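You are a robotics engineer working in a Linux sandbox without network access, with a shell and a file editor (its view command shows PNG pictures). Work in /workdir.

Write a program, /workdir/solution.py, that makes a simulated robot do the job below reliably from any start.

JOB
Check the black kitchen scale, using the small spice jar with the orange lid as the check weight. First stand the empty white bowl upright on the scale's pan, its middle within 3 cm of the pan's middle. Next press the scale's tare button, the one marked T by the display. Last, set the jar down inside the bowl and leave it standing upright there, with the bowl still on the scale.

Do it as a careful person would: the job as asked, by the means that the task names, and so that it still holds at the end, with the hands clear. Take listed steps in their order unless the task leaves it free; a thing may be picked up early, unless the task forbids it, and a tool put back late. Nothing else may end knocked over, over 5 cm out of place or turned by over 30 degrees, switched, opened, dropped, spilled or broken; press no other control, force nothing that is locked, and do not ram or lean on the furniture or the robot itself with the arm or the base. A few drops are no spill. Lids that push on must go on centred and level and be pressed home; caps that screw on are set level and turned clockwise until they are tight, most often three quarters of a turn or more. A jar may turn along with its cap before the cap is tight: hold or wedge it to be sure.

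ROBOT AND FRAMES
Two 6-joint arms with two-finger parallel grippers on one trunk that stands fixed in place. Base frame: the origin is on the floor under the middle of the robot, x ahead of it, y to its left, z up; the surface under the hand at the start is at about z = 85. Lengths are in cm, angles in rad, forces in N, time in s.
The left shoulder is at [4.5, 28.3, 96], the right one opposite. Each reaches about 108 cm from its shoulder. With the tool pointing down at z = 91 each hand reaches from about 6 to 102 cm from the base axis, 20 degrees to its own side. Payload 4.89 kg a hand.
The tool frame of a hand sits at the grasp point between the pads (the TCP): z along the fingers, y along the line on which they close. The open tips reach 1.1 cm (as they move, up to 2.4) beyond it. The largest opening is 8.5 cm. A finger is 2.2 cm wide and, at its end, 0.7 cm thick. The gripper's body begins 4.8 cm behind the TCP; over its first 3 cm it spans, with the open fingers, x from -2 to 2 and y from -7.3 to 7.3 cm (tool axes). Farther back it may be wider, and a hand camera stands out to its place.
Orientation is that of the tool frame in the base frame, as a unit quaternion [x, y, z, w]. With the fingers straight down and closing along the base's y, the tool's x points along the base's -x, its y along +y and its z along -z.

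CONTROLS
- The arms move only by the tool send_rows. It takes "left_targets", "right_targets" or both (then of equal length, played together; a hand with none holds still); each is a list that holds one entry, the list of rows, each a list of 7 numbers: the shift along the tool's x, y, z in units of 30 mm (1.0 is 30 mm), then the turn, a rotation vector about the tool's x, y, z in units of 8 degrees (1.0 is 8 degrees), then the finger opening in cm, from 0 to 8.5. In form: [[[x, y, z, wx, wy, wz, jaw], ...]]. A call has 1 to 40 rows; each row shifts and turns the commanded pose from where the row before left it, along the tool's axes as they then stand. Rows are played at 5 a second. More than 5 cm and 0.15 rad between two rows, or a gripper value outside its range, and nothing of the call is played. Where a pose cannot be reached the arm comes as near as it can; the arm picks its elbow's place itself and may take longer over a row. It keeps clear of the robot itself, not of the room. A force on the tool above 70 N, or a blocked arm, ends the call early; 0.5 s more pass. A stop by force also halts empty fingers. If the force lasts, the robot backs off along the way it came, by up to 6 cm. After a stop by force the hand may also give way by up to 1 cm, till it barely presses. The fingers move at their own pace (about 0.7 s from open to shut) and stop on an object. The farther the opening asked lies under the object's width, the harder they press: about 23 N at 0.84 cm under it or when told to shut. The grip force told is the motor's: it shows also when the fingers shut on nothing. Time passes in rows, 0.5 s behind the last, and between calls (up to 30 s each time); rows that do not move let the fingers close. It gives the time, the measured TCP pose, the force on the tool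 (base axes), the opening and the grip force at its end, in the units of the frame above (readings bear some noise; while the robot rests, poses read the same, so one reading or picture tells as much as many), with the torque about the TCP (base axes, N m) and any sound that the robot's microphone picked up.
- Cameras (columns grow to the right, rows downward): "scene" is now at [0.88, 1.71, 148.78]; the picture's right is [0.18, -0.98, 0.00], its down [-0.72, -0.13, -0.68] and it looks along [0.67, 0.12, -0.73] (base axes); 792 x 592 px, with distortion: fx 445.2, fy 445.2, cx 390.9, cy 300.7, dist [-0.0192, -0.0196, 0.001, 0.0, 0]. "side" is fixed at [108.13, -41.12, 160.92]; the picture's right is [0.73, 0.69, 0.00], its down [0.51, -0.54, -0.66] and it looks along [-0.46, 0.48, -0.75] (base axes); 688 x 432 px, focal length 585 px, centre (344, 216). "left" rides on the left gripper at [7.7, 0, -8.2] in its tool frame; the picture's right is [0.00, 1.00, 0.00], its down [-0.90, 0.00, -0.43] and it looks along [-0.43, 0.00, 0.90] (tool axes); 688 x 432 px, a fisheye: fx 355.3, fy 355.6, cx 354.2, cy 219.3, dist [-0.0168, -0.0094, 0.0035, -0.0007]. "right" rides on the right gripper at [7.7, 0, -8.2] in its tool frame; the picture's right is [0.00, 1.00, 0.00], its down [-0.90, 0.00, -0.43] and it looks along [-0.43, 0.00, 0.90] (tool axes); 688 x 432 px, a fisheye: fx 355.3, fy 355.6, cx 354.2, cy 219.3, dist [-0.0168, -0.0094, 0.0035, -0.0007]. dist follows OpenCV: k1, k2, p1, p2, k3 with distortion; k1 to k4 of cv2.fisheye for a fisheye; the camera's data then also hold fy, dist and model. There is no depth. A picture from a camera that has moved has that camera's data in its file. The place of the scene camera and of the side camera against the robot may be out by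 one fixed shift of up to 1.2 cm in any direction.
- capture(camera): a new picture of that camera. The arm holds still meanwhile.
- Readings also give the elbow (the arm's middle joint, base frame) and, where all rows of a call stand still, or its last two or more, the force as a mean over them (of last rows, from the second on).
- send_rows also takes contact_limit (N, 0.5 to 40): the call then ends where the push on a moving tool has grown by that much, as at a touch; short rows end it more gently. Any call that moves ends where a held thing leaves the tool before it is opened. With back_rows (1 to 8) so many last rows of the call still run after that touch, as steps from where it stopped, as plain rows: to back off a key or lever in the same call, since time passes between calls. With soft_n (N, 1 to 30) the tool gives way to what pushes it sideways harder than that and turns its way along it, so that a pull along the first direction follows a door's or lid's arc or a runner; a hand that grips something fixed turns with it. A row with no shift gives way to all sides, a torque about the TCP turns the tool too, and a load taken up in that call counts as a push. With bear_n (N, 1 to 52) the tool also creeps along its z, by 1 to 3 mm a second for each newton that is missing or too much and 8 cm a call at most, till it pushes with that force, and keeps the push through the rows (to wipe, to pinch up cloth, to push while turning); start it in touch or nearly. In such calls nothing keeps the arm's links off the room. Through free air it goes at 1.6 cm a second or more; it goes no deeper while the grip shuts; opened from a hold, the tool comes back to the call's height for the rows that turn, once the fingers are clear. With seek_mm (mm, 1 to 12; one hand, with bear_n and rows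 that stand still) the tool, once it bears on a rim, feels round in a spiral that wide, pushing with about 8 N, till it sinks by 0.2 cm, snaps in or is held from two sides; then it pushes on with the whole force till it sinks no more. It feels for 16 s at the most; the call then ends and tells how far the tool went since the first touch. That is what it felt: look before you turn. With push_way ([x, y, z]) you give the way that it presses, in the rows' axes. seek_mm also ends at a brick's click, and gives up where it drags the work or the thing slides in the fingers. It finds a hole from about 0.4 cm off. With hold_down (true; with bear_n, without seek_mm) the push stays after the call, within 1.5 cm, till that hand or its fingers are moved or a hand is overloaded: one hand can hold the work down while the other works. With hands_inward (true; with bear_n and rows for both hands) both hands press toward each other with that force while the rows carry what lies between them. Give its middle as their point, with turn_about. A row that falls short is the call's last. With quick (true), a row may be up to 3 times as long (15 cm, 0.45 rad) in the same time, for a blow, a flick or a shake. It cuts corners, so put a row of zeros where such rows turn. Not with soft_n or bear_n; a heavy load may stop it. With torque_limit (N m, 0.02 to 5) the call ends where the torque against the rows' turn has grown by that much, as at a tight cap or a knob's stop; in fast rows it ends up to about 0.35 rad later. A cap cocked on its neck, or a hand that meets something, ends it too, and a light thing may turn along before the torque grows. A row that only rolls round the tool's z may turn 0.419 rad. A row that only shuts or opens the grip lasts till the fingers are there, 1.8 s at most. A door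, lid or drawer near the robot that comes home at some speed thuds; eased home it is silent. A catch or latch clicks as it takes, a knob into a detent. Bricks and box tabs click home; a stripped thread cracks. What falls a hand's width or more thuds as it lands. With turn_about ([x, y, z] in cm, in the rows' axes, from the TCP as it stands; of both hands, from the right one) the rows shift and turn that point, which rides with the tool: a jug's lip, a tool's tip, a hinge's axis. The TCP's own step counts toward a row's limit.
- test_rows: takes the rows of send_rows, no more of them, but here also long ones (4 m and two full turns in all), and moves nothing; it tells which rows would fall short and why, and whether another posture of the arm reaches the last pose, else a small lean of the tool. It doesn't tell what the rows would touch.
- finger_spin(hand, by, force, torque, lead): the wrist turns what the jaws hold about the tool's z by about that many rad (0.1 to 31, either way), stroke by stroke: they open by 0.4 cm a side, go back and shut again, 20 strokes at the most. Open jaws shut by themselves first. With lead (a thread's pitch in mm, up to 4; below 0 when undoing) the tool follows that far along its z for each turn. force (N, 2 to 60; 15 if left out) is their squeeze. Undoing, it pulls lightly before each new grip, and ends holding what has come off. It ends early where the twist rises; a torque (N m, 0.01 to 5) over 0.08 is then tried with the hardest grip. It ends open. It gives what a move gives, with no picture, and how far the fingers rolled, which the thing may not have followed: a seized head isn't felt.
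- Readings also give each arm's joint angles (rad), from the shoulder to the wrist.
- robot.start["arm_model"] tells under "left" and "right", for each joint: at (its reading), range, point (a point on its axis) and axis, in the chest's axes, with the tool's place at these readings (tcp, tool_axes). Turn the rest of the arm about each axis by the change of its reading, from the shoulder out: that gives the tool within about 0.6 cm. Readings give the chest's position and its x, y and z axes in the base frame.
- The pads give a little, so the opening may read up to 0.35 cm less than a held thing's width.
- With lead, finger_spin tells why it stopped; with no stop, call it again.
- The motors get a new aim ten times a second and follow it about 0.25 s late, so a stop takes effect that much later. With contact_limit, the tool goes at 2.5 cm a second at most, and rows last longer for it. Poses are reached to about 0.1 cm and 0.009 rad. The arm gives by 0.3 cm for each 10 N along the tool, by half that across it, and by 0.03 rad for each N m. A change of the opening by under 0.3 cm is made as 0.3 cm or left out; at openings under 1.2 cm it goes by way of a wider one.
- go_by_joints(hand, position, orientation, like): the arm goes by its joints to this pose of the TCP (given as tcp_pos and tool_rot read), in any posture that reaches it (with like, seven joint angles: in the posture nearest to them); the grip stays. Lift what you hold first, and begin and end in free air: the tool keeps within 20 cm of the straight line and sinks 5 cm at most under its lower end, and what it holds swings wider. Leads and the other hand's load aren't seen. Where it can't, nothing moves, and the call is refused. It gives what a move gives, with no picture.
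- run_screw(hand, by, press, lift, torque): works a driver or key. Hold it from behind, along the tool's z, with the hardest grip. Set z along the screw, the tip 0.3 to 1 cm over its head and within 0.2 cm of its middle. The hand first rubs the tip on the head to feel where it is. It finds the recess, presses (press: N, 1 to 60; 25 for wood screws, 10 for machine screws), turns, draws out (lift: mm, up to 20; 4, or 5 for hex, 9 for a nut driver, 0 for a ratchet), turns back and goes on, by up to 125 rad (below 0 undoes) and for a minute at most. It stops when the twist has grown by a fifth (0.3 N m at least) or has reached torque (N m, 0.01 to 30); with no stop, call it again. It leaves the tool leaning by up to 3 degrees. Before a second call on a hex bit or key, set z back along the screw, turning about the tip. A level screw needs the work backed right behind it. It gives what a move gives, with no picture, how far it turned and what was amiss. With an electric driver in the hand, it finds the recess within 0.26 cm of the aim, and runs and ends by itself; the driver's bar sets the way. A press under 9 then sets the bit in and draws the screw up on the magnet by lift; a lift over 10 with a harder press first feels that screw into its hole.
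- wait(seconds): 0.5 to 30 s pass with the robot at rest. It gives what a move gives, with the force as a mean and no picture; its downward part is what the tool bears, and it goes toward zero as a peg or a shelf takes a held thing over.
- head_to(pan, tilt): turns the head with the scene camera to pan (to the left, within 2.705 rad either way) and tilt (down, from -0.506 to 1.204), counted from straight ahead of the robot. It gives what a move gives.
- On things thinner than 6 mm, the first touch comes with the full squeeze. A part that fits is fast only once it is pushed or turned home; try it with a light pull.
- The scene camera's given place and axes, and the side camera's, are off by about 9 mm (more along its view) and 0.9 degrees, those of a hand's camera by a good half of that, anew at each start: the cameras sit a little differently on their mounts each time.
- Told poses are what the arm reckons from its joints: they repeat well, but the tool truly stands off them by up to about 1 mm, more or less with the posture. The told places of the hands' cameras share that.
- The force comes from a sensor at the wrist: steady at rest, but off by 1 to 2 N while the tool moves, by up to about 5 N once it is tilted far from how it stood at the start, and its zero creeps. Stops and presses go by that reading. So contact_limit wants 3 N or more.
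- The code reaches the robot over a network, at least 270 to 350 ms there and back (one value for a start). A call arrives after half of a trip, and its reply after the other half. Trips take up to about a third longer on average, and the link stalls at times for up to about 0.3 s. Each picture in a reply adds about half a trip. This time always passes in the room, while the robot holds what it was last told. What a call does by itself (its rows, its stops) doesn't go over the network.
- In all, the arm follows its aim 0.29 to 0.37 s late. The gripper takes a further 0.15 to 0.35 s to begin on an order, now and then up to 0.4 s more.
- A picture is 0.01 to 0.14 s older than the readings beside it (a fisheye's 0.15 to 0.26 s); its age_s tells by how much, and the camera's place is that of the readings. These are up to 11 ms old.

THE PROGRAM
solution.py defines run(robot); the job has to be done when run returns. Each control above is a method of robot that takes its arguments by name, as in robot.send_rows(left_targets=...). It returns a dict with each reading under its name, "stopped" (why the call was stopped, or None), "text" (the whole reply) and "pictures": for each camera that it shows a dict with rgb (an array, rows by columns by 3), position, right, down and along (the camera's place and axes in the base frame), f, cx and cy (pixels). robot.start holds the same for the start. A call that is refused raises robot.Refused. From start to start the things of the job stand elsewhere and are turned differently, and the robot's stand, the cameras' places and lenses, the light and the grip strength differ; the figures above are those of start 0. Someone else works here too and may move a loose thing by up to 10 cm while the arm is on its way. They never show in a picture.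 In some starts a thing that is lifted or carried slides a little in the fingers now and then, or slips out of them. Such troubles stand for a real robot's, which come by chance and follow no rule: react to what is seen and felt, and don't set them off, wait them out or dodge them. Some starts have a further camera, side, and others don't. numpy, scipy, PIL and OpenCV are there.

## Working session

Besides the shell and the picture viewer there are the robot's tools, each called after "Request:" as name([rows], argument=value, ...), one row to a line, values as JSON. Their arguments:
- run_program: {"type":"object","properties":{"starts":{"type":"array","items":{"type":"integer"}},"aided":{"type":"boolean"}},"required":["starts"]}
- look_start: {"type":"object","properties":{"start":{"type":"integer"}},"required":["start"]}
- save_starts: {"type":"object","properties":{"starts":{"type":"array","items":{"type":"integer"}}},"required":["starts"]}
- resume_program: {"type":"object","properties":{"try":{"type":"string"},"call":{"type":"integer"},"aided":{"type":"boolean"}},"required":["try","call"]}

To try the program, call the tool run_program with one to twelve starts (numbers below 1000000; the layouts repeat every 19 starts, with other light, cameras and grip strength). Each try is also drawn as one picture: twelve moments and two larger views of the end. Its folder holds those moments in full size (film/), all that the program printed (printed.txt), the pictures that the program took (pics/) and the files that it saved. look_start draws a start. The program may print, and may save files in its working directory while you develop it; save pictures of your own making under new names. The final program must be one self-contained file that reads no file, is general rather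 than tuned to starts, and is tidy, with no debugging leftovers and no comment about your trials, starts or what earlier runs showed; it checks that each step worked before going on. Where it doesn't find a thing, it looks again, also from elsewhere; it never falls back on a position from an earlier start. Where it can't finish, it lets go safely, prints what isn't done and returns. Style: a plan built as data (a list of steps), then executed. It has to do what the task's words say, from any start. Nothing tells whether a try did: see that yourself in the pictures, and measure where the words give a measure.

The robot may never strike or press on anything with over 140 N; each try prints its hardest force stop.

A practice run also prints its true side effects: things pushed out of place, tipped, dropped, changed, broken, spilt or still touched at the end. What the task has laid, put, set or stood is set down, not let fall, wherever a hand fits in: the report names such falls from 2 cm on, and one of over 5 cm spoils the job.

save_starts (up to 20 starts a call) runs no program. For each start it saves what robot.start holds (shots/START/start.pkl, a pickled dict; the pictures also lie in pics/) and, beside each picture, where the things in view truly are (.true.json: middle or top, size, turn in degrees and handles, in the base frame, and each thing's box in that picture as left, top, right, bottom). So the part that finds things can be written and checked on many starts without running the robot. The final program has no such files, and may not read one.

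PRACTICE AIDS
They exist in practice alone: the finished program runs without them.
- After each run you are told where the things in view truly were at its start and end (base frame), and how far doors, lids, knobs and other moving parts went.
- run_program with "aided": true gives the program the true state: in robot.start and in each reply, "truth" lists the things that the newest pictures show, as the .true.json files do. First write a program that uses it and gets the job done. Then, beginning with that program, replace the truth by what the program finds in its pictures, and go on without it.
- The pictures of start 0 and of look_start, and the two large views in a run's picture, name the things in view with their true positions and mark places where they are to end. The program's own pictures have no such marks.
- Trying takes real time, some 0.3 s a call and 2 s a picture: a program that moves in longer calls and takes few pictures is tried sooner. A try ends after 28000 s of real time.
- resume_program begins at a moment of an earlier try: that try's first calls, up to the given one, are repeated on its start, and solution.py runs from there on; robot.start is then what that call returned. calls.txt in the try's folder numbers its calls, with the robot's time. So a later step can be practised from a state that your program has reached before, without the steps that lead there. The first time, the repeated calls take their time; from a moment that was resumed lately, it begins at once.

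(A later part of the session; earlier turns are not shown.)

```bash
cd /workdir; for s in 39 40 43; do echo == $s; n=$(grep -n "^DROP" runs/012_start$s/trace.txt | head -1 | cut -d: -f1); sed -n "$((n-1)),\$p" runs/012_start$s/trace.txt | grep -v "bowl mid" | awk '/fit_jar/{k++; if(k>1 && p) next; p=1} !/fit_jar/{p=0} {print}' | cut -c1-135 | head -42; done
```

```text
== 39
  #61 t145.6 l n1 cl [81.89, 16.37, 103.24] F [-0.4, -0.5, -2.0] op 4.28 21.9  
DROP inside dist 2.4 z 96.3 tilt -0.01
  #62 t147.6 l n3 cl [81.89, 16.37, 103.25] F [-0.3, -0.5, -1.4] op 5.32 0.0  
  #63 t149.8 l n3 cl [81.89, 16.37, 103.25] F [-0.5, -0.3, -1.4] op 3.24 0.0  
stand the jar in the bowl: the jar slipped out of the fingers
  #64 t152.7 l n9 cl [78.97, 14.63, 109.96] F [-1.0, 0.1, -0.1] op 8.52 0.0  
  #65 cap left c[84.4, 16.5, 90.2]/0 s[85.9, 16.7, 92.6]/0
  #66 t156.7 l n12 cl [80.17, 20.32, 110.0] F [-0.2, -0.8, 0.1] op 8.52 0.0  
  #67 cap left c[84.4, 16.5, 90.2]/0 s[85.9, 16.7, 92.6]/0
  #68 t160.8 l n12 cl [78.61, 15.19, 118.7] F [-0.7, -0.2, -0.9] op 8.52 0.1  
  #69 cap left c[84.4, 16.5, 90.2]/0 s[85.9, 16.7, 92.6]/0
    spot_jar mid [85.6 16.7 93.1] tilt 0 score 0.97 err 0.45
  #70 t165.1 l n12 cl [83.17, 18.95, 110.44] F [-0.7, -0.3, -0.1] op 8.52 0.0  
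  #71 cap left c[84.4, 16.5, 90.2]/0 s[85.9, 16.7, 92.6]/0
    fit_jar mid [85.8 16.7 92.8] tilt 0 score 0.91 err 0.15
    plan carry the jar left [85.76 16.74 94.6   0.26  0.    0.    0.  ] [84.28 16.51 87.6 ] 0.26 costs [7.5, 999.0]
  #72 t169.4 l n11 cl [85.77, 16.74, 103.53] F [-0.1, 0.2, -0.3] op 7.52 0.1  
  #73 cap left c[84.4, 16.5, 90.2]/0 s[85.9, 16.7, 92.6]/0
    spot_jar mid [85.8 16.8 92.8] tilt 0 score 0.97 err 0.15
  #74 t172.7 l n9 cl4.0 [85.75, 16.76, 99.17] F [-0.2, 0.1, 0.3] op 7.52 0.1  
  #75 cap left c[84.4, 16.5, 90.2]/0 s[85.9, 16.7, 92.6]/0
    spot_jar mid [85.7 16.8 92.8] tilt 0 score 0.96 err 0.17
  #76 t176.4 l n10 cl4.0 [85.76, 16.77, 94.53] F [0.1, -0.4, -0.3] op 7.52 0.1  
  #77 cap left c[84.4, 16.5, 90.2]/0 s[85.9, 16.7, 92.6]/0
    spot_jar mid [85.7 16.7 92.8] tilt 0 score 0.98 err 0.23
  #78 t179.1 l n3 cl [85.77, 16.77, 94.56] F [0.5, -0.6, -0.4] op 4.24 20.6  
  #79 t181.5 l n7 cl8.0 [85.79, 16.77, 98.1] F [0.1, -0.6, -1.5] op 4.24 20.5  
  #80 cap left c[84.4, 16.5, 90.2]/0 s[85.9, 16.8, 96.1]/0
    held_jar mid [85.7 16.8 96.3] tilt 0 score 0.93 err 0.23
  #81 t183.7 l n3 cl [84.33, 16.52, 98.03] F [0.6, 0.3, -1.2] op 4.24 21.1  
  #82 cap left c[84.4, 16.5, 90.2]/0 s[84.4, 16.5, 96.0]/0
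    held_jar mid [84.2 16.5 96.2] tilt 0 score 0.93 err 0.20
  #83 t185.4 l n1 cl5.0 [84.43, 16.47, 98.04] F [0.9, -0.2, -0.9] op 4.24 21.1  
  #84 t187.5 l n5 cl4.0 [84.44, 16.48, 95.5] F [-0.1, -0.5, -1.6] op 4.24 20.8  
  #85 t190.3 l n20 cl4.0 [84.45, 16.49, 94.55] F [0.2, 0.0, -0.6] op 4.24 21.2  stopped in row 10 (left hand): the force on the tool ch
  #86 t192.5 l n3 cl [84.45, 16.49, 94.55] F [0.3, 0.0, -0.5] op 7.48 0.0  
  #87 t194.6 l n6 cl [84.42, 16.47, 101.57] F [0.0, 0.2, -0.3] op 7.48 0.0  
  #88 t196.5 l n4 cl [78.95, 14.54, 109.95] F [-0.4, 0.2, -0.6] op 8.48 0.2  
  #89 cap left c[84.4, 16.5, 90.2]/0 s[84.5, 16.5, 92.6]/0
  #90 t200.7 l n12 cl [80.16, 20.29, 109.94] F [0.2, -0.5, -0.4] op 8.48 0.1  
  #91 cap left c[84.4, 16.5, 90.2]/0 s[84.5, 16.5, 92.6]/0
  #92 t204.6 l n12 cl [81.24, 15.3, 110.09] F [-0.6, 0.2, 0.3] op 8.48 0.0  
== 40
  #57 t128.2 l n1 cl [52.09, 47.82, 104.0] F [-0.4, -0.9, -1.4] op 4.23 36.0  
DROP inside dist 1.1 z 97.0 tilt 0.08
  #58 t130.2 l n3 cl [52.09, 47.84, 104.0] F [0.0, -1.0, -0.6] op 5.21 0.2 ['heard: thud'] 
  #59 t132.2 l n3 cl [52.09, 47.84, 104.0] F [-0.3, -0.7, -0.4] op 3.19 0.0  
stand the jar in the bowl: the jar slipped out of the fingers
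  #60 t133.8 l n3 cl [49.63, 43.92, 109.88] F [-0.6, -0.9, 0.0] op 8.51 0.2  
  #61 cap left c[53.1, 48.5, 90.2]/0 s[52.6, 48.1, 92.6]/0
  #62 t137.0 l n7 cl [47.64, 46.94, 110.15] F [0.8, -0.7, -0.3] op 8.51 0.1  
  #63 cap left c[53.1, 48.5, 90.2]/0 s[52.6, 48.1, 92.6]/0
  #64 t140.1 l n7 cl [50.21, 45.32, 119.45] F [-0.7, -1.0, -1.0] op 8.51 0.1  
  #65 cap left c[53.1, 48.5, 90.2]/0 s[52.6, 48.1, 92.6]/0
    spot_jar mid [52.7 47.9 93.1] tilt 0 score 0.97 err 0.41
  #66 t144.2 l n12 cl [52.54, 47.99, 110.83] F [0.3, -0.5, 0.3] op 8.51 0.1  
  #67 cap left c[53.1, 48.5, 90.2]/0 s[52.6, 48.1, 92.6]/0
    fit_jar mid [52.7 48.  92.7] tilt 0 score 0.91 err 0.18
    plan carry the jar left [52.74 47.99 94.6   0.79  0.21 -0.21  0.  ] [53.18 48.39 87.6 ] 0.79 costs [6.9, 999.0]
  #68 t148.5 l n12 cl [50.86, 46.13, 103.24] F [-0.6, -0.8, -0.3] op 7.53 0.0  
  #69 cap left c[53.1, 48.5, 90.2]/0 s[52.6, 48.1, 92.6]/0
    spot_jar mid [52.7 48.  92.8] tilt 0 score 0.96 err 0.20
  #70 t152.1 l n10 cl4.0 [51.82, 47.06, 98.86] F [-0.2, -0.8, -0.3] op 7.53 0.1  
  #71 cap left c[53.1, 48.5, 90.2]/0 s[52.6, 48.1, 92.6]/0
    spot_jar mid [52.7 48.  92.8] tilt 0 score 0.96 err 0.16
  #72 t155.6 l n9 cl4.0 [52.73, 47.97, 94.59] F [-0.5, -1.4, -0.2] op 7.53 0.0  
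  #73 cap left c[53.1, 48.5, 90.2]/0 s[52.6, 48.1, 92.6]/0
    spot_jar mid [52.9 48.1 92.7] tilt 0 score 0.95 err 0.26
  #74 t158.5 l n3 cl [52.74, 47.96, 94.62] F [-0.2, -1.0, -0.3] op 4.23 33.0  
  #75 t160.8 l n7 cl8.0 [52.73, 47.99, 98.08] F [-0.8, -0.8, -1.9] op 4.23 33.5  
  #76 cap left c[53.1, 48.5, 90.2]/0 s[52.7, 48.0, 96.1]/0
    held_jar mid [52.9 48.1 96.2] tilt 0 score 0.92 err 0.24
  #77 t162.9 l n2 cl [53.11, 48.26, 98.15] F [-0.6, -0.9, -1.3] op 4.23 32.8  
  #78 cap left c[53.1, 48.5, 90.2]/0 s[53.1, 48.3, 96.1]/0
    held_jar mid [53.3 48.4 96.3] tilt 0 score 0.90 err 0.21
  #79 t164.9 l n1 cl5.0 [53.02, 48.16, 98.11] F [-0.6, -1.2, -1.5] op 4.23 33.3  
  #80 t166.9 l n5 cl4.0 [53.01, 48.24, 95.65] F [-0.3, -1.2, -1.3] op 4.23 33.2  
  #81 t169.8 l n21 cl4.0 [53.05, 48.26, 94.61] F [-0.5, -1.3, 0.4] op 4.23 33.0  stopped in row 10 (left hand): the force on the tool c
  #82 t172.0 l n3 cl [53.05, 48.26, 94.61] F [-0.8, -0.9, -0.5] op 7.56 0.0  
  #83 t174.3 l n6 cl [51.56, 46.76, 101.33] F [0.0, -1.1, -1.1] op 7.56 0.1  
  #84 t176.3 l n4 cl [49.68, 43.88, 109.93] F [-0.7, -0.6, -0.7] op 8.51 0.0  
  #85 cap left c[53.1, 48.5, 90.2]/0 s[53.1, 48.3, 92.6]/0
  #86 t179.4 l n7 cl [47.63, 46.92, 110.13] F [0.3, -0.3, -0.4] op 8.51 0.0  
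  #87 cap left c[53.1, 48.5, 90.2]/0 s[53.1, 48.3, 92.6]/0
  #88 t182.3 l n7 cl [51.09, 45.71, 110.07] F [-0.5, -1.0, -0.2] op 8.51 0.0  
== 43
  #64 t146.9 r n1 cl [75.86, 8.62, 103.83] F [-0.7, -0.9, -1.1] op 4.25 32.2  
DROP inside dist 1.9 z 96.8 tilt 0.06
  #65 t148.7 r n3 cl [75.86, 8.61, 103.82] F [-0.8, -0.9, 0.5] op 5.27 0.0 ['heard: thud'] 
  #66 t150.7 r n3 cl [75.86, 8.61, 103.82] F [-0.7, -0.9, 0.1] op 3.16 0.1  
stand the jar in the bowl: the jar slipped out of the fingers
  #67 t152.8 r n5 cl [74.16, 5.05, 110.1] F [-0.6, -0.4, -0.3] op 8.49 0.0  
  #68 cap right c[77.5, 9.9, 90.2]/0 s[79.8, 12.0, 92.4]/45
  #69 t157.1 r n12 cl [71.97, 10.47, 109.86] F [-0.5, -0.7, 0.7] op 8.49 0.0  
  #70 cap right c[77.5, 9.9, 90.2]/0 s[79.8, 12.0, 92.4]/45
  #71 t161.3 r n13 cl [72.16, 3.46, 118.15] F [-1.6, -1.1, -0.2] op 8.49 0.1  
  #72 cap right c[77.5, 9.9, 90.2]/0 s[79.8, 12.0, 92.4]/45
    spot_jar mid [83.2 15.1 89.5] tilt 0 score 0.54 err 5.45
    spot_jar mid [80.7 12.8 91.3] tilt 56 score 0.90 err 1.60
  #73 t165.9 r n14 cl [76.85, 16.02, 105.51] F [-0.5, -1.2, 1.8] op 8.49 0.0  
  #74 cap right c[77.5, 9.9, 90.2]/0 s[79.8, 12.0, 92.4]/45
    fit_jar mid [79.9 12.  92.5] tilt 45 score 0.89 err 0.09
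    plan carry the jar right [81.87 13.56 96.56  0.69  0.26 -0.32  0.  ] [77.46  9.65 87.6 ] 0.69 costs [16.2, 15.9]
  #75 t176.8 r n10 cl [79.09, 11.21, 104.83] F [-0.6, -0.9, 0.5] op 6.01 0.0  
  #76 cap right c[77.5, 9.9, 90.2]/0 s[79.8, 12.0, 92.4]/45
    spot_jar mid [80.  12.  92.4] tilt 45 score 0.96 err 0.12
  #77 t180.3 r n10 cl4.0 [80.52, 12.54, 100.68] F [-1.2, -1.3, 0.6] op 6.01 0.0  
  #78 cap right c[77.5, 9.9, 90.2]/0 s[79.8, 12.0, 92.4]/45
    spot_jar mid [80.  12.  92.5] tilt 45 score 0.94 err 0.10
  #79 t183.7 r n9 cl4.0 [81.86, 13.6, 96.51] F [-1.0, -1.0, 0.6] op 6.01 0.1  
  #80 t185.9 r n3 cl [81.86, 13.59, 96.52] F [-1.0, -1.0, 0.9] op 3.84 19.1  
  #81 t190.5 r n18 cl10.0 [81.97, 13.64, 105.14] F [-0.9, -1.0, -1.0] op 3.84 19.5  
  #82 t195.1 r n18 cl8.0 [81.01, 12.86, 106.78] F [-3.1, -2.5, 0.9] op 3.84 18.9  
  #83 cap right c[77.5, 9.9, 90.2]/0 s[81.8, 13.6, 102.0]/1
    held_jar nothing
  #84 t198.0 r n7 cl [76.67, 8.88, 106.79] F [-3.0, -2.3, 1.2] op 3.84 19.2  
  #85 cap right c[77.5, 9.9, 90.2]/0 s[77.4, 9.6, 102.0]/0
    held_jar nothing
  #86 t199.7 r n1 cl5.0 [76.57, 8.86, 106.74] F [-3.0, -2.6, 1.0] op 3.84 19.0  
  #87 t204.2 r n17 cl4.0 [76.59, 8.96, 98.43] F [-3.2, -2.5, 1.0] op 3.84 19.3  
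  #88 t207.1 r n21 cl4.0 [76.6, 8.99, 97.39] F [-2.9, -2.6, 3.0] op 3.84 19.2  stopped in row 11 (right hand): the force on the tool ch
  #89 t209.1 r n3 cl [76.6, 8.99, 97.4] F [-3.3, -2.5, 2.0] op 6.08 0.0  
  #90 t211.3 r n6 cl [71.53, 4.8, 99.95] F [-3.0, -2.6, 1.8] op 6.08 0.1  
  #91 t215.0 r n13 cl [74.21, 5.05, 109.97] F [-0.6, -1.0, 0.0] op 8.53 0.1  
  #92 cap right c[77.5, 9.9, 90.2]/0 s[77.4, 9.8, 92.6]/0
  #93 t219.1 r n12 cl [71.9, 10.48, 109.92] F [-0.5, -0.9, 0.8] op 8.53 0.0  
  #94 cap right c[77.5, 9.9, 90.2]/0 s[77.4, 9.8, 92.6]/0
  #95 t223.2 r n12 cl [75.45, 7.05, 110.05] F [-0.5, -0.5, -0.2] op 8.53 0.1  
```

```bash
cd /workdir/dev; ls; wc -l p*.py; cat mk.sh; cat p0_head.py; cat p2_arm.py
```

```text
a.png
b.png
base.py
cam.py
exp1.py
final.py
m.py
mk.sh
mkd.sh
p0_head.py
p1_vision.py
p2_arm.py
p3_job.py
p9_dev.py
rd.py
sheet.py
sheet0.png
sheet1.png
sheet2.png
sheet2.py
sheet3.png
sheet4.png
t.py
t10.py
t11.py
t12.py
t13.py
t2.py
t3.py
t4.py
t5.py
t6.py
t7.py
t8.py
t9.py
tp.py
tv.py
tv2.py
v1
v2
vis.py
x_drop.py
x_tmp.py
  135 p0_head.py
  423 p1_vision.py
  178 p2_arm.py
  656 p3_job.py
   74 p9_dev.py
 1466 total
cd /workdir/dev; cat p0_head.py p1_vision.py p2_arm.py p3_job.py > final.py
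if [ "$1" = final ]; then cp final.py ../solution.py; else cat final.py p9_dev.py $1 > ../solution.py; fi
python3 -m py_compile ../solution.py
"""Check the kitchen scale: bowl onto the pan, press tare, spice jar into the bowl.

Lengths are in cm, angles in rad, forces in N; places are in the robot's base frame.
"""
from collections import Counter, namedtuple
from contextlib import suppress
from functools import cached_property
from itertools import product
from operator import itemgetter

import cv2
import numpy as np
from scipy.optimize import least_squares
from scipy.spatial.distance import cdist
from scipy.spatial.transform import Rotation

# ---------------------------------------------------------------- the things

TOP_Z = 85.0
UP = np.array([0.0, 0.0, 1.0])

# The scale, in its own frame: x along the display, y from the display towards the back.
SCALE_HALF, SCALE_CORNER, SCALE_BEVEL = (8.5, 11.0), 1.9, 0.35
PAN, BUTTON, DISPLAY, DISPLAY_HALF = (0.0, 1.8), (5.5, -8.6), (0.0, -8.6), (3.05, 1.24)
PAN_Z = TOP_Z + 1.8
BUTTON_Z = PAN_Z + 0.3

# Round things. mark is the height of the part that is looked for: the bowl's lip, the jar's lid.
# profile runs over the surface as (radius, height).
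Shape = namedtuple("Shape", "name radius height mark profile")
BOWL = Shape("bowl", 7.4, 6.8, 6.8, ((0, 0.8), (3.5, 0.8), (3.5, 0), (4.7, 1.7), (6.1, 3.6), (7.3, 6.7)))
JAR = Shape("jar", 2.15, 10.3, 9.4, ((0, 0), (2.15, 0), (2.15, 10.3), (0, 10.3)))
FRUIT = Shape("fruit", 3.9, 6.8, 3.4, ((2.0, 0), (3.9, 2.5), (3.9, 5.0), (2.3, 6.8), (0, 6.8)))
LIP_RADIUS, BOWL_FLOOR, BOWL_WALL_LEAN = 7.28, 0.8, 0.32
LID_PROFILE = ((1.95, -0.9), (1.95, 0.65), (1.75, 0.9))

Found = namedtuple("Found", "pose score")
NOTHING = Found(None, 0.0)


def unit(vectors):
    return vectors / np.linalg.norm(vectors, axis=-1, keepdims=True)


def heading(angle):
    return np.stack([np.cos(angle), np.sin(angle)], -1)


def around(count):
    return np.linspace(-np.pi, np.pi, count, endpoint=False)


def bearing(vector):
    return float(np.arctan2(vector[1], vector[0]))


def wrap(angle):
    return (angle + np.pi) % (2 * np.pi) - np.pi


def spin(axis, angle):
    cross = np.array([[0, -axis[2], axis[1]], [axis[2], 0, -axis[0]], [-axis[1], axis[0], 0]])
    return np.eye(3) + np.sin(angle) * cross + (1 - np.cos(angle)) * cross @ cross


def tipping(axis):
    """The shortest turn that takes the vertical to an axis."""
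    return spin(at_height(heading(bearing(axis) + np.pi / 2), 0.0), np.arccos(np.clip(axis[2], -1, 1)))


def turned(points, angle):
    c, s = np.cos(angle), np.sin(angle)
    return np.asarray(points, float) @ np.array([[c, s], [-s, c]])


def at_height(points, z):
    points = np.asarray(points, float)[..., :2]
    return np.concatenate([points, np.broadcast_to(z, points.shape[:-1])[..., None]], -1)


def distance(a, b):
    """The distance between two places, seen from above."""
    return float(np.hypot(a[0] - b[0], a[1] - b[1]))


def leaning(tilt, count):
    """Axes of one tilt, leaning to all sides."""
    return at_height(np.sin(tilt) * heading(around(count)), np.cos(tilt))


def revolved(profile):
    ring = heading(around(16 + int(10 * max(radius for radius, _ in profile))))
    return np.vstack([at_height(radius * ring, height) for radius, height in profile])


def on_scale(scale, points):
    """Points of the scale's frame in the base frame; scale is (x, y, yaw)."""
    return turned(points, scale[2]) + scale[:2]


def off_scale(scale, places):
    """How far places lie outside the scale's edge; below zero on it."""
    return np.max(np.abs(turned(places[..., :2] - scale[:2], -scale[2])) - SCALE_HALF, -1)


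class Body:
    """A round thing: its shape, the middle of its underside and the direction of its axis."""

    def __init__(self, shape, foot, axis=UP):
        self.shape, self.foot, self.axis = shape, foot, axis
        self.mark = foot + shape.mark * axis
        self.middle = foot + shape.height / 2 * axis
        self.tilt = float(np.arccos(np.clip(axis[2], -1, 1)))

    @classmethod
    def marked(cls, shape, mark, axis=UP):
        return cls(shape, mark - shape.mark * axis, axis)

    def shifted(self, by):
        return Body(self.shape, self.foot + by, self.axis)

    def moved(self, turn, about, to):
        """The body turned about a point, and then shifted so that this point comes to another."""
        return Body(self.shape, to + turn @ (self.foot - about), turn @ self.axis)

    @cached_property
    def frame(self):
        return tipping(self.axis)

    @cached_property
    def surface(self):
        corners = np.array(self.shape.profile, float)
        profile = [np.linspace(a, b, int(1.5 * np.linalg.norm(b - a)) + 2) for a, b in zip(corners, corners[1:])]
        return self.foot + revolved(np.vstack(profile)) @ self.frame.T


# ---------------------------------------------------------------- moving

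class Trouble(Exception):
    """Something did not go as planned; the step may be tried again."""


class Pose(namedtuple("Pose", "position yaw tilt")):
    """A hand that points down with its camera towards the bearing yaw, tipped by the rotation vector tilt."""

    @classmethod
    def aimed(cls, position, yaw, pitch=0.0, lean=0.0):
        """pitch swings the fingers towards the bearing, lean along the line on which they close."""
        return cls(position, yaw, at_height(turned((lean, -pitch), yaw), 0.0))

    @classmethod
    def of(cls, position, axes):
        tip = tipping(-axes[:, 2])
        return cls(position, bearing(-tip.T @ axes[:, 0]), Rotation.from_matrix(tip).as_rotvec())

    @property
    def axes(self):
        return Rotation.from_rotvec(self.tilt).as_matrix() @ spin(UP, self.yaw) * [-1.0, 1.0, -1.0]

    def moved(self, turn, about, to):
        return Pose.of(to + turn @ (self.position - about), turn @ self.axes)

    def shifted(self, by):
        return self._replace(position=self.position + by)

    def backed(self, by):
        return self.shifted(-by * self.axes[:, 2])

    def at_least(self, z):
        return self.shifted(UP * max(0.0, z - self.position[2]))

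    def towards(self, other, share):
        return Pose(*(a + (b - a) * share for a, b in zip(self, other)))


def hand_spheres(opening):
    """The hand as spheres (x, y, z, radius) in the tool frame."""
    spheres = [(0, 0, -9.0, 4.2), (0, 0, -14, 4.5), (0, 0, -20, 4.5), (7.7, 0, -8.2, 2.8), (-5, 0, -11, 2.8)]
    for side in (-1, 1):
        for x in (-0.65, 0.65):
            spheres += [(x, side * (opening / 2 + 0.3), 1.75, 0.5), (x, side * (opening / 2 + 0.45), 0.6, 0.65)]
        spheres += [(0, side * (opening / 2 + 0.7), -1.3, 1.4), (0, side * (opening / 3 + 2.4), -4, 1.8),
                    (0, side * (opening / 8 + 4.2), -6.8, 2.1)]
    return np.array(spheres, float)


class Arm:
    """One arm: its kinematics, its motions and its camera."""

    def __init__(self, robot, hand):
        self.robot, self.hand, self.reading = robot, hand, robot.start
        model = robot.start["arm_model"][hand]
        chest, chest_axes = np.array(robot.start["chest position"]), np.array(robot.start["chest axes"])
        real = np.any(model["axis"], axis=1)
        self.zero, self.range = np.array(model["at"])[real], np.array(model["range"])[real]
        self.points = chest + np.array(model["point"])[real] @ chest_axes
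        self.joint_axes = np.array(model["axis"])[real] @ chest_axes
        self.tcp = chest + np.array(model["tcp"]) @ chest_axes
        self.tool_axes = (np.array(model["tool_axes"]) @ chest_axes).T
        self.base = self.points[0]
        self.jaw = min(self.opening, 8.5)
        self.mount = np.zeros(6)
        camera, pose = self.view(), self.pose
        self.camera_place = (camera.position - pose.position) @ pose.axes
        self.camera_axes = pose.axes.T @ camera.axes

    @property
    def opening(self):
        return self.reading[self.hand + "_opening"]

    @property
    def pose(self):
        axes = Rotation.from_quat(self.reading[self.hand + "_tool_rot"]).as_matrix()
        return self.unwound(Pose.of(np.array(self.reading[self.hand + "_tcp_pos"], float), axes))

    @property
    def gripping(self):
        return self.opening > 0.25 and self.reading[self.hand + "_grasp_force"] > 6.0

    def heard(self, sound):
        return any(line.startswith("heard") and sound in line for line in self.reading["text"].splitlines())

    def facing(self, place):
        """The yaw at which the wrist is in the middle of its range with the hand at a place."""
        side_offset = (self.tcp - self.base) @ self.joint_axes[1]
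        return bearing(place[:2] - self.base[:2]) - np.arcsin(
            np.clip(side_offset / max(distance(place, self.base), 1.0), -1, 1))

    def unwound(self, pose):
        middle = self.facing(pose.position)
        return pose._replace(yaw=middle + wrap(pose.yaw - middle))

    def forward(self, joints):
        turn, shift, points, axes = np.eye(3), np.zeros(3), [], []
        for point, axis, angle in zip(self.points, self.joint_axes, joints - self.zero):
            points.append(turn @ point + shift)
            axes.append(turn @ axis)
            turn = turn @ spin(axis, angle)
            shift = points[-1] - turn @ point
        return turn @ self.tcp + shift, turn @ self.tool_axes, np.array(points), np.array(axes)

    def solve(self, pose):
        """Joint angles for a pose and the links as spheres; neither where it is out of reach."""
        joints, goal = self.zero.copy(), pose.axes
        swing = self.facing(pose.position) - self.facing(self.tcp)
        joints[0] += swing * self.joint_axes[0, 2]
        joints[5] = wrap(pose.yaw - self.facing(pose.position)) * self.joint_axes[5, 2]
        for _ in range(14):
            tcp, tool, points, axes = self.forward(joints)
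            error = np.append(pose.position - tcp, 30 * Rotation.from_matrix(goal @ tool.T).as_rotvec())
            if np.linalg.norm(error) < 0.05:
                break
            jacobian = np.vstack([np.cross(axes, tcp - points).T, 30 * axes.T])
            step = np.linalg.solve(jacobian.T @ jacobian + np.eye(6), jacobian.T @ error)
            joints += step / max(1.0, np.abs(step).max() / 0.5)
        else:
            return None, []
        if np.any(joints < self.range[:, 0] + 0.15) or np.any(joints > self.range[:, 1] - 0.15):
            return None, []
        return joints, [(*points[2], 7.5), (*(points[2] + points[3]) / 2, 5.0), (*points[3], 7.0), (*points[4], 6.5)]

    def spheres(self, pose, opening=8.5):
        """The joint angles for a pose, None where it is out of reach, and the hand and the links as spheres."""
        joints, links = self.solve(pose)
        hand = hand_spheres(opening)
        hand[:, :3] = pose.position + hand[:, :3] @ pose.axes.T
        return joints, np.vstack([hand, *links])

    def rows(self, poses, step):
        rows, last = [], self.pose
        for goal in map(self.unwound, poses):
            angle = abs(goal.yaw - last.yaw) + np.linalg.norm(goal.tilt - last.tilt)
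            length = np.linalg.norm(goal.position - last.position)
            for left in range(int(np.ceil(max(length / step, angle / min(0.12, 0.05 * step + 0.02)) - 0.001)), 0, -1):
                pose = last.towards(goal, 1 / left)
                turn = Rotation.from_matrix(last.axes.T @ pose.axes).as_rotvec(degrees=True)
                rows.append([*((pose.position - last.position) @ last.axes / 3.0), *(turn / 8.0), self.jaw])
                last = pose
        return np.array(rows or [[0.0] * 6 + [self.jaw]]).tolist()

    def send(self, rows, **options):
        """Plays rows; gives the reason why they were stopped, or None."""
        for first in range(0, len(rows), 40):
            self.reading = self.robot.send_rows(**{self.hand + "_targets": [rows[first:first + 40]]}, **options)
            if self.reading["stopped"]:
                return self.reading["stopped"]
        return None

    def move(self, *poses, step=3.0):
        """Goes through poses in straight lines, by step cm a row."""
        stopped = self.send(self.rows(poses, step))
        if stopped:
            raise Trouble(stopped)
        if np.linalg.norm(self.pose.position - poses[-1].position) > 0.8:
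            raise Trouble(f"the {self.hand} hand did not get where it was sent")

    def feel(self, *poses, force=4.0, step=0.5):
        """Goes through poses until the push has grown by force; tells whether it was stopped."""
        return bool(self.send(self.rows(poses, step), contact_limit=force))

    def grip(self, jaw):
        self.jaw = jaw
        self.send([[0.0] * 6 + [jaw]] * 3)

    def view(self):
        return View(self.robot.capture(camera=self.hand)["pictures"][self.hand], self.mount)

    def viewpoint(self, target, yaw, pitch, span):
        """The pose from which the camera has a target span cm off, a little above the fingers."""
        pose = Pose.aimed(np.zeros(3), yaw, pitch)
        sight = self.camera_axes @ [0.0, -np.sin(0.1), np.cos(0.1)]
        return pose.shifted(target - pose.axes @ (self.camera_place + span * sight))
```

```bash
cd /workdir/dev; cat p1_vision.py
```

```text
# ---------------------------------------------------------------- seeing

class View:
    """A picture with its camera; mount is the camera's own error (shift, rotation vector)."""

    def __init__(self, picture, mount=np.zeros(6)):
        self.picture = picture
        told = np.column_stack([picture["right"], picture["down"], picture["along"]])
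        self.position = np.asarray(picture["position"], float) + told @ mount[:3]
        self.axes = told @ Rotation.from_rotvec(mount[3:]).as_matrix()
        self.focus = np.array([picture["f"], picture.get("fy") or picture["f"]])
        self.centre = np.array([picture["cx"], picture["cy"]])
        self.size = np.array(picture["rgb"].shape[1::-1])
        self.fisheye = picture.get("model") == "fisheye"
        self.distortion = np.zeros(5) if picture.get("dist") is None else np.array(picture["dist"], float)

    @cached_property
    def colours(self):
        return self.picture["rgb"].astype(np.float32)

    def project(self, points):
        """The pixels of points, and which of them lie within the picture."""
        x, y, z = np.moveaxis((points - self.position) @ self.axes, -1, 0)
        off_axis, k = np.arctan2(np.hypot(x, y), z), self.distortion
        if self.fisheye:
            t = off_axis ** 2
            gain = off_axis * (1 + t * (k[0] + t * (k[1] + t * (k[2] + t * k[3])))) / (np.hypot(x, y) + 1e-9)
            x, y = x * gain, y * gain
        else:
            x, y = x / np.maximum(z, 1e-3), y / np.maximum(z, 1e-3)
            t = np.minimum(x * x + y * y, 4.0)
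            gain = 1 + t * (k[0] + t * (k[1] + t * k[4]))
            x, y = (x * gain + 2 * k[2] * x * y + k[3] * (t + 2 * x * x),
                    y * gain + 2 * k[3] * x * y + k[2] * (t + 2 * y * y))
        pixels = np.stack([x, y], -1) * self.focus + self.centre
        return pixels, (off_axis < 1.0) & self.within(pixels)

    def within(self, pixels):
        return np.all((pixels > 1.5) & (pixels < self.size - 2.5), -1)

    def rays(self, pixels):
        """The lines of sight through pixels."""
        undistort = cv2.fisheye.undistortPoints if self.fisheye else cv2.undistortPoints
        flat = undistort(((pixels - self.centre) / self.focus)[:, None], np.eye(3), self.distortion)
        return unit(at_height(flat[:, 0], 1.0)) @ self.axes.T

    def cut(self, rays, point, normal=UP):
        """Where lines of sight meet the plane through a point."""
        return self.position + rays * ((point - self.position) @ normal / (rays @ normal))[..., None]

    def sample(self, points):
        """The colours at a two-dimensional array of points, and which of them are in view."""
        pixels, inside = self.project(points)
        u, v = np.moveaxis(np.clip(pixels, -10, 5000).astype(np.float32), -1, 0)
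        return cv2.remap(self.colours, u, v, cv2.INTER_LINEAR, borderMode=cv2.BORDER_REPLICATE), inside

    def plan_view(self, centre, reach, cell, frame=np.eye(3)):
        """A plane seen square on: its places, their colours and which of them are in view."""
        places = centre + square(reach, cell) @ frame[:, :2].T
        return (places, *self.sample(places))

    def hue_and_saturation(self, colours):
        """Hue in degrees about red, and saturation, with the picture's colour cast taken out."""
        pixels = self.colours[::4, ::4].reshape(-1, 3)
        light = pixels.mean(1)
        white = np.median(pixels[light >= np.percentile(light, 75)], 0) + 1.0
        hsv = cv2.cvtColor(colours * (white.mean() / white / 255), cv2.COLOR_RGB2HSV)
        return (hsv[..., 0] + 180) % 360 - 180, hsv[..., 1] * (hsv[..., 2] > 0.08)

    @cached_property
    def orange_patches(self):
        """Orange patches, cut out at several strengths of colour."""
        hue, saturation = self.hue_and_saturation(cv2.GaussianBlur(self.colours, (0, 0), 0.8))
        patches = []
        for least in (0.7, 0.55, 0.4, 0.27, 0.16):
            mask = ((hue > 21) & (hue < 46) & (saturation > least)).astype(np.uint8)
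            mask = cv2.morphologyEx(mask, cv2.MORPH_OPEN, np.ones((3, 3), np.uint8))
            outlines = cv2.findContours(mask, cv2.RETR_EXTERNAL, cv2.CHAIN_APPROX_SIMPLE)[-2]
            patches += [Patch(self, outline, saturation) for outline in outlines if cv2.contourArea(outline) > 60]
        return patches


def square(reach, cell):
    steps = np.arange(-int(reach / cell), int(reach / cell) + 1) * cell
    return np.stack(np.meshgrid(steps, steps), -1)


def gradients(colours, inside, blur):
    light = cv2.GaussianBlur(np.log(colours.mean(-1) + 12.0), (0, 0), blur)
    inside = cv2.erode(inside.astype(np.uint8), np.ones((3, 3), np.uint8))
    return [cv2.Sobel(light, cv2.CV_32F, *way, scale=1 / 8) * inside for way in ((1, 0), (0, 1))]


def correlate(image, kernel):
    return cv2.filter2D(image.astype(np.float32), -1, kernel.astype(np.float32), borderType=cv2.BORDER_CONSTANT)


def peak(scores, places, centre, reach):
    scores = np.where(np.linalg.norm(places - centre, axis=-1) <= reach, scores, -1.0)
    best = np.unravel_index(np.argmax(scores), scores.shape)
    return Found(places[best], float(scores[best]))


def best_of(finds):
    return max(finds, key=lambda found: found.score, default=NOTHING)


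def softened(misfits):
    """Misfits, in units of their noise, with the weight of the large ones cut down."""
    return np.sign(misfits) * np.sqrt(np.log1p(misfits ** 2))


def trace(view, points, normals, tangents, width, ridge=False):
    """Along each normal: the place of the steepest brightening or of the clearest bright ridge,
    how marked it is, and whether the whole line is in view."""
    spacing = 0.04
    spare = 8 if ridge else 1
    steps = np.arange(-int(width / spacing) - spare, int(width / spacing) + spare + 1) * spacing
    lines = points[:, None] + normals[:, None] * steps[:, None]
    samples = [view.sample(lines + tangents[:, None] * s) for s in (-0.15, 0.0, 0.15)]
    light = cv2.GaussianBlur(np.mean([colours.mean(-1) for colours, _ in samples], 0), (0, 1), 1.5)
    before, here, after = light[:, :-2 * spare], light[:, spare:-spare], light[:, 2 * spare:]
    response = here - (before + after) / 2 if ridge else (after - before) / (2 * spacing)
    response /= cv2.GaussianBlur(here, (0, 1), 6.0) + 12.0
    best, each = np.argmax(response[:, 1:-1], 1) + 1, np.arange(len(points))
    left, top, right = (response[each, best + step] for step in (-1, 0, 1))
    between = np.clip((right - left) / (2 * np.maximum(2 * top - left - right, 1e-6)), -0.5, 0.5)
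    in_view = samples[1][1].all(1)
    strength = np.where(in_view & (top >= np.maximum(left, right)), top, 0.0)
    return lines[each, best + spare] + normals * (between * spacing)[:, None], strength, in_view


# How far a guessed pose may be off: sideways, in height and in tilt.
AS_GUESSED, ROUGHLY, FREELY = (10.0, 0.15, 0.015), (10.0, 1.0, 0.12), (10.0, 3.0, 0.6)


def adjusted(body, misfit, slack, pivot=None):
    """Shifts a body, and tilts it about a pivot, until it fits."""
    spread, pivot = np.repeat(slack, (2, 1, 2)), body.mark if pivot is None else pivot

    def changed(x):
        x = x * spread
        return body.moved(Rotation.from_rotvec(body.frame[:, :2] @ x[3:]).as_matrix(), pivot, pivot + x[:3])

    fit = least_squares(lambda x: np.append(0.6 * softened(misfit(changed(x))), x), np.zeros(5),
                        x_scale="jac", ftol=1e-3, max_nfev=25)
    return changed(fit.x)


# The scale

def scale_outline():
    """Points on the scale's edge and on its display's, with normals from dark to light."""
    points, normals = [], []
    for normal in np.round(heading(around(4))):
        along = turned(normal, np.pi / 2)
        for half, corner, middle, sign in ((SCALE_HALF, SCALE_CORNER, (0, 0), 1), (DISPLAY_HALF, 0.3, DISPLAY, -1)):
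            length = abs(along @ half) - corner
            for s in np.linspace(-length, length, int(length * (3 if sign > 0 else 6))):
                points.append(middle + normal * half + along * s)
                normals.append(sign * normal)
    return np.array(points), np.array(normals)


OUTLINE, OUTLINE_NORMALS = scale_outline()
ON_DISPLAY = np.all(np.abs(OUTLINE - DISPLAY) < np.add(DISPLAY_HALF, 0.1), axis=1)
OUTLINE_Z = np.where(ON_DISPLAY, PAN_Z, PAN_Z - SCALE_BEVEL)


def search_scale(view, centre, reach):
    """The place and turn where a dark slab with a light display fits the picture best."""
    cell, half = 0.6, 24
    centre = at_height(centre, PAN_Z)
    places, colours, inside = view.plan_view(centre, reach + half * cell, cell)
    dx, dy = gradients(colours, inside, 1.0)
    strength = np.hypot(dx, dy) + 0.06
    finds = []
    for yaw in around(72):
        kernel = np.zeros((2 * half + 1, 2 * half + 1, 2))
        column, row = np.round(turned(OUTLINE, yaw) / cell).astype(int).T + half
        np.add.at(kernel, (row, column), turned(OUTLINE_NORMALS, yaw) / len(OUTLINE))
        scores = correlate(dx / strength, kernel[..., 0]) + correlate(dy / strength, kernel[..., 1])
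        place, score = peak(scores, places, centre, reach)
        finds.append(Found(np.append(place[:2], yaw), score))
    return best_of(finds)


def scale_edges(view, scale, width):
    """The outline points that show as clear edges, and the camera's own rays to these edges."""
    points = at_height(on_scale(scale, OUTLINE), OUTLINE_Z)
    normals = at_height(turned(OUTLINE_NORMALS, scale[2]), 0.0)
    edges, rise, _ = trace(view, points, normals, np.cross(UP, normals), width)
    side_shows = np.sum((view.position - points) * normals, 1) > 1.5
    keep = (rise > 0.8) & (ON_DISPLAY | ~side_shows)
    return keep, (edges[keep] - view.position) @ view.axes


def edge_misfit(view, scale, keep, rays):
    off = view.cut(rays @ view.axes.T, OUTLINE_Z[keep, None] * UP)[:, :2] - on_scale(scale, OUTLINE[keep])
    return np.sum(off * turned(OUTLINE_NORMALS[keep], scale[2]), 1)


def fit_scale(view, scale):
    """Refines the scale's pose on its edges; the score is the share of them that fits."""
    for width in (1.5, 1.2, 0.6):
        keep, rays = scale_edges(view, scale, width)
        if keep.sum() < 25:
            return Found(scale, 0.0)
        fit = least_squares(lambda pose: edge_misfit(view, pose, keep, rays), scale, loss="cauchy", f_scale=width / 4)
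        scale = fit.x
    return Found(scale, float(np.sum(np.abs(fit.fun) < 0.3) / len(OUTLINE)))


def spot_scale(view, centre, reach):
    rough = search_scale(view, centre, reach)
    fine = fit_scale(view, rough.pose)
    return Found(fine.pose, (rough.score + fine.score) / 2)


def fit_mount(pictures, scales):
    """A hand camera's own error, from pictures of the scale taken with the hand turned.
    Gives it with the scale's pose and the middling misfit of the edges."""
    spread = np.array([0.45, 0.45, 0.6, 0.007, 0.007, 0.007])
    x = np.append(scales[-1], np.zeros(6))
    for width in (1.0, 0.5):
        edges = [scale_edges(View(picture, x[3:] * spread), pose, width) for picture, pose in zip(pictures, scales)]

        def misfit(x):
            return np.concatenate([edge_misfit(View(picture, x[3:] * spread), x[:3], *found)
                                   for picture, found in zip(pictures, edges)])

        for noise in (1.0, 0.3, 0.1):
            x = least_squares(lambda x: np.append(softened(misfit(x) / noise), x[3:]), x, ftol=1e-4).x
        scales = [x[:3]] * len(pictures)
    return x[3:] * spread, x[:3], float(np.median(np.abs(misfit(x))))


def display_text_width(view, scale):
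    """How wide the display's text is, or None where it cannot be read."""
    cell = 0.05
    across, up = (np.arange(0.2 - half, half - 0.2, cell) for half in DISPLAY_HALF)
    places = on_scale(scale, np.stack(np.meshgrid(across, up), -1) + DISPLAY)
    colours, inside = view.sample(at_height(places, PAN_Z))
    light = cv2.GaussianBlur(colours.mean(-1), (0, 0), 1.0)
    ground = cv2.morphologyEx(light, cv2.MORPH_CLOSE, np.ones((15, 15), np.uint8))
    ink = (1 - light / (ground + 1.0))[4:-4]
    if not inside.all() or ink.max() < 0.2 or ground.max() > 250 or ground.min() < 0.45 * ground.max():
        return None
    columns = np.flatnonzero(np.sum(ink > 0.45 * ink.max(), 0) >= 3)
    return float((columns[-1] - columns[0]) * cell) if len(columns) else None


# The bowl

def search_bowl(view, guess, reach):
    """The place, in the plane of a guessed lip, where the picture's lines best follow a ring."""
    cell = 0.3 if reach > 15 else 0.2
    places, colours, inside = view.plan_view(guess.mark, reach + LIP_RADIUS + 1, cell, guess.frame)
    dx, dy = gradients(colours, inside, 0.7)
    xx, yy, xy = (cv2.GaussianBlur(v, (0, 0), 0.7) for v in (dx * dx, dy * dy, dx * dy))
    strength = xx + yy + 0.012 ** 2
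    offsets = square(LIP_RADIUS + 1, cell)
    ring = np.exp(-0.5 * ((np.linalg.norm(offsets, axis=-1) - LIP_RADIUS) / (0.7 * cell)) ** 2)
    ring /= ring.sum()
    twice = 2 * np.arctan2(offsets[..., 1], offsets[..., 0])
    scores = correlate((xx - yy) / strength, ring * np.cos(twice)) + correlate(2 * xy / strength, ring * np.sin(twice))
    place, score = peak(scores, places, guess.mark, reach)
    return Found(Body.marked(BOWL, place, guess.axis), score)


def lip_sights(view, bowl, width):
    """The rays to the bright lip near where it is expected, how squarely each is seen, and how many were sought."""
    outward = heading(around(90)) @ bowl.frame[:, :2].T
    points, tangents = bowl.mark + LIP_RADIUS * outward, np.cross(bowl.axis, outward)
    sights = unit(points - view.position)
    normals = unit(np.cross(tangents, sights))
    lip, strength, sought = trace(view, points, normals, tangents, width, ridge=True)
    outer_wall_shows = np.sum((outward - np.tan(BOWL_WALL_LEAN) * bowl.axis) * sights, 1) < -0.1
    sought &= ~outer_wall_shows
    keep = sought & (strength > 0.012)
    return lip[keep] - view.position, np.abs(np.sum(normals * outward, 1))[keep], sought.sum()


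def fit_bowl(views, bowl, slack, pivot=None):
    """Refines a bowl's pose on its lip; the score is the share of it that fits in the worst view."""
    for width in (0.9, 0.6, 0.4):
        sights = [lip_sights(view, bowl, width) for view in views]

        def misfits(body):
            return [(np.linalg.norm(view.cut(rays, body.mark, body.axis) - body.mark, axis=1) - LIP_RADIUS) * squarely
                    for view, (rays, squarely, _) in zip(views, sights)]

        bowl = adjusted(bowl, lambda body: np.concatenate(misfits(body)) / (width / 3), slack, pivot)
    return Found(bowl, min(float(np.sum(np.abs(off) < 0.15) / max(sought, 45))
                           for off, (_, _, sought) in zip(misfits(bowl), sights)))


def rated_bowl(view, guess, slack, pivot=None):
    bowl, share = fit_bowl([view], guess, slack, pivot)
    return Found(bowl, (share + search_bowl(view, bowl, 0.3).score) / 2)


def spot_bowl(view, guesses, reach, slack):
    rough = sorted((search_bowl(view, guess, reach) for guess in guesses), key=lambda found: -found.score)
    return best_of(rated_bowl(view, found.pose, slack) for found in rough[:3])


def held_bowl(view, bowl, place, axes):
    """A bowl whose wall is pinched at a place: as it was, unless a slid or tipped one fits clearly better."""
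    angles = (0, -0.15, 0.15, -0.3, 0.3)
    guesses = [bowl.moved(spin(axes[:, 1], roll) @ spin(axes[:, 0], droop), place, place + slide * axes[:, 2])
               for roll in angles for droop in angles for slide in (0.0, 1.2)]
    guesses.sort(key=lambda guess: -search_bowl(view, guess, 0.3).score)
    same = rated_bowl(view, bowl, (0.15, 0.3, 0.03), place)
    other = best_of(rated_bowl(view, guess, (0.15, 0.5, 0.06), place) for guess in guesses[:4])
    return other if other.score > max(0.55, same.score + 0.08) else Found(bowl, same.score)


# The jar

class Patch:
    """A patch in a picture, told by how far it extends in each direction across the line of sight."""
    DIRECTIONS = heading(around(32))

    def __init__(self, view, outline, saturation):
        hull = cv2.convexHull(outline)
        left, top, width, height = cv2.boundingRect(outline)
        vivid = min(1.0, 0.55 + 0.65 * np.percentile(saturation[top:top + height, left:left + width], 75))
        pixels = hull[:, 0].astype(float)
        rays = view.rays(pixels)
        self.view, self.quality = view, vivid * cv2.contourArea(outline) / cv2.contourArea(hull)
        self.sight = view.rays((pixels.min(0) + pixels.max(0))[None] / 2)[0]
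        self.frame = tipping(self.sight)
        extents = self.extents(rays)
        self.whole = view.within(pixels[extents.argmax(0)])
        self.extent = extents.max(0) + 0.5 / view.focus[0]

    def extents(self, rays):
        local = rays @ self.frame
        return local[:, :2] / np.maximum(local[:, 2:], 1e-3) @ self.DIRECTIONS.T

    def misfit(self, jar):
        """By how much the patch is larger than this jar's lid would look, in units of the noise."""
        rays = jar.mark + LID_SURFACE @ jar.frame.T - self.view.position
        noise = 0.07 / np.linalg.norm(jar.mark - self.view.position) + 0.4 / self.view.focus[0]
        return (self.extent - self.extents(rays).max(0))[self.whole] / noise

    def score(self, jar):
        return self.quality * float(np.sum(np.exp(-(self.misfit(jar) / 2) ** 2)) / max(self.whole.sum(), 12))


LID_SURFACE = revolved(LID_PROFILE)


def lid_patches(view, jar, reach):
    """The patches that might be the lid of a jar shifted sideways by up to reach, each with that jar."""
    pairs = []
    for patch in view.orange_patches:
        if patch.sight[2] < -0.1 and patch.whole.sum() >= 8:
            shift = view.cut(patch.sight, jar.mark) - jar.mark
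            width = np.mean(patch.extent) * np.linalg.norm(jar.mark + shift - view.position)
            if np.linalg.norm(shift) <= reach and 1.0 < width < 3.2:
                pairs.append((patch, jar.shifted(shift)))
    return pairs


def fit_jar(views, jar, slack):
    """Refines a jar's pose on the outlines of its lid; the score is that of the worst view."""
    for _ in range(2):
        choices = [lid_patches(view, jar, 5.0) for view in views]
        if not all(choices):
            return NOTHING
        patches = [max(pairs, key=lambda pair: pair[0].score(pair[1]))[0] for pairs in choices]
        for softness in (8.0, 1.0):
            jar = adjusted(jar, lambda body: np.concatenate([p.misfit(body) for p in patches]) / softness, slack)
    return Found(jar, min(patch.score(jar) for patch in patches))


def best_lid(pairs, slack):
    pairs = sorted(pairs, key=lambda pair: np.mean(np.abs(pair[0].misfit(pair[1]))) / pair[0].quality)
    fits = [(patch, adjusted(jar, patch.misfit, slack)) for patch, jar in pairs[:8]]
    return best_of(Found(jar, patch.score(jar)) for patch, jar in fits)


def spot_jar(view, guesses, reach, slack):
    return best_lid([pair for guess in guesses for pair in lid_patches(view, guess, reach)], slack)


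def held_jar(view, jar):
    """A jar between the fingers, which may have slid along its axis."""
    guesses = [jar.shifted(-slide * jar.axis) for slide in range(6)]
    return best_lid([(patch, guess) for guess in guesses for patch, _ in lid_patches(view, guess, 3.0)], (0.05, 1.0, 0.01))


def with_glass(views, jar):
    """A lid looks alike from both ends: the glass is where it can rest, or else where lines and print show."""
    other = Body.marked(JAR, jar.mark, -jar.axis)
    if abs(jar.axis[2]) > 0.3:
        return jar if jar.axis[2] > 0 else other

    def detail(view, body):
        across = unit(np.cross(body.axis, body.middle - view.position))
        places = np.arange(1.0, 8.0, 0.1)[:, None, None] * body.axis + np.arange(-2.4, 2.4, 0.1)[:, None] * across
        dx, dy = gradients(*view.sample(body.foot + places), 0.7)
        return np.mean(np.minimum(np.hypot(dx, dy), 0.04))

    return max((jar, other), key=lambda body: sum(detail(view, body) for view in views))


# The fruit

def spot_fruit(view, centre, reach):
    """A red fruit on the top: nothing to handle, only to keep clear of."""
    cell, centre = 0.4, at_height(centre, TOP_Z + FRUIT.mark)
    places, colours, inside = view.plan_view(centre, reach + 8, cell)
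    hue, saturation = view.hue_and_saturation(colours)
    red = inside * (saturation > 0.4) * np.where(np.abs(hue) < 21, 1.0, 0.5 * (np.abs(hue) < 60))
    out = np.linalg.norm(square(2 * FRUIT.radius, cell), axis=-1) / FRUIT.radius
    spot, surround = out < 0.95, (out > 1.45) & (out < 2.0)
    place, score = peak(correlate(red, spot / spot.sum() - surround / surround.sum()), places, centre, reach)
    return Found(Body.marked(FRUIT, place), score)
```

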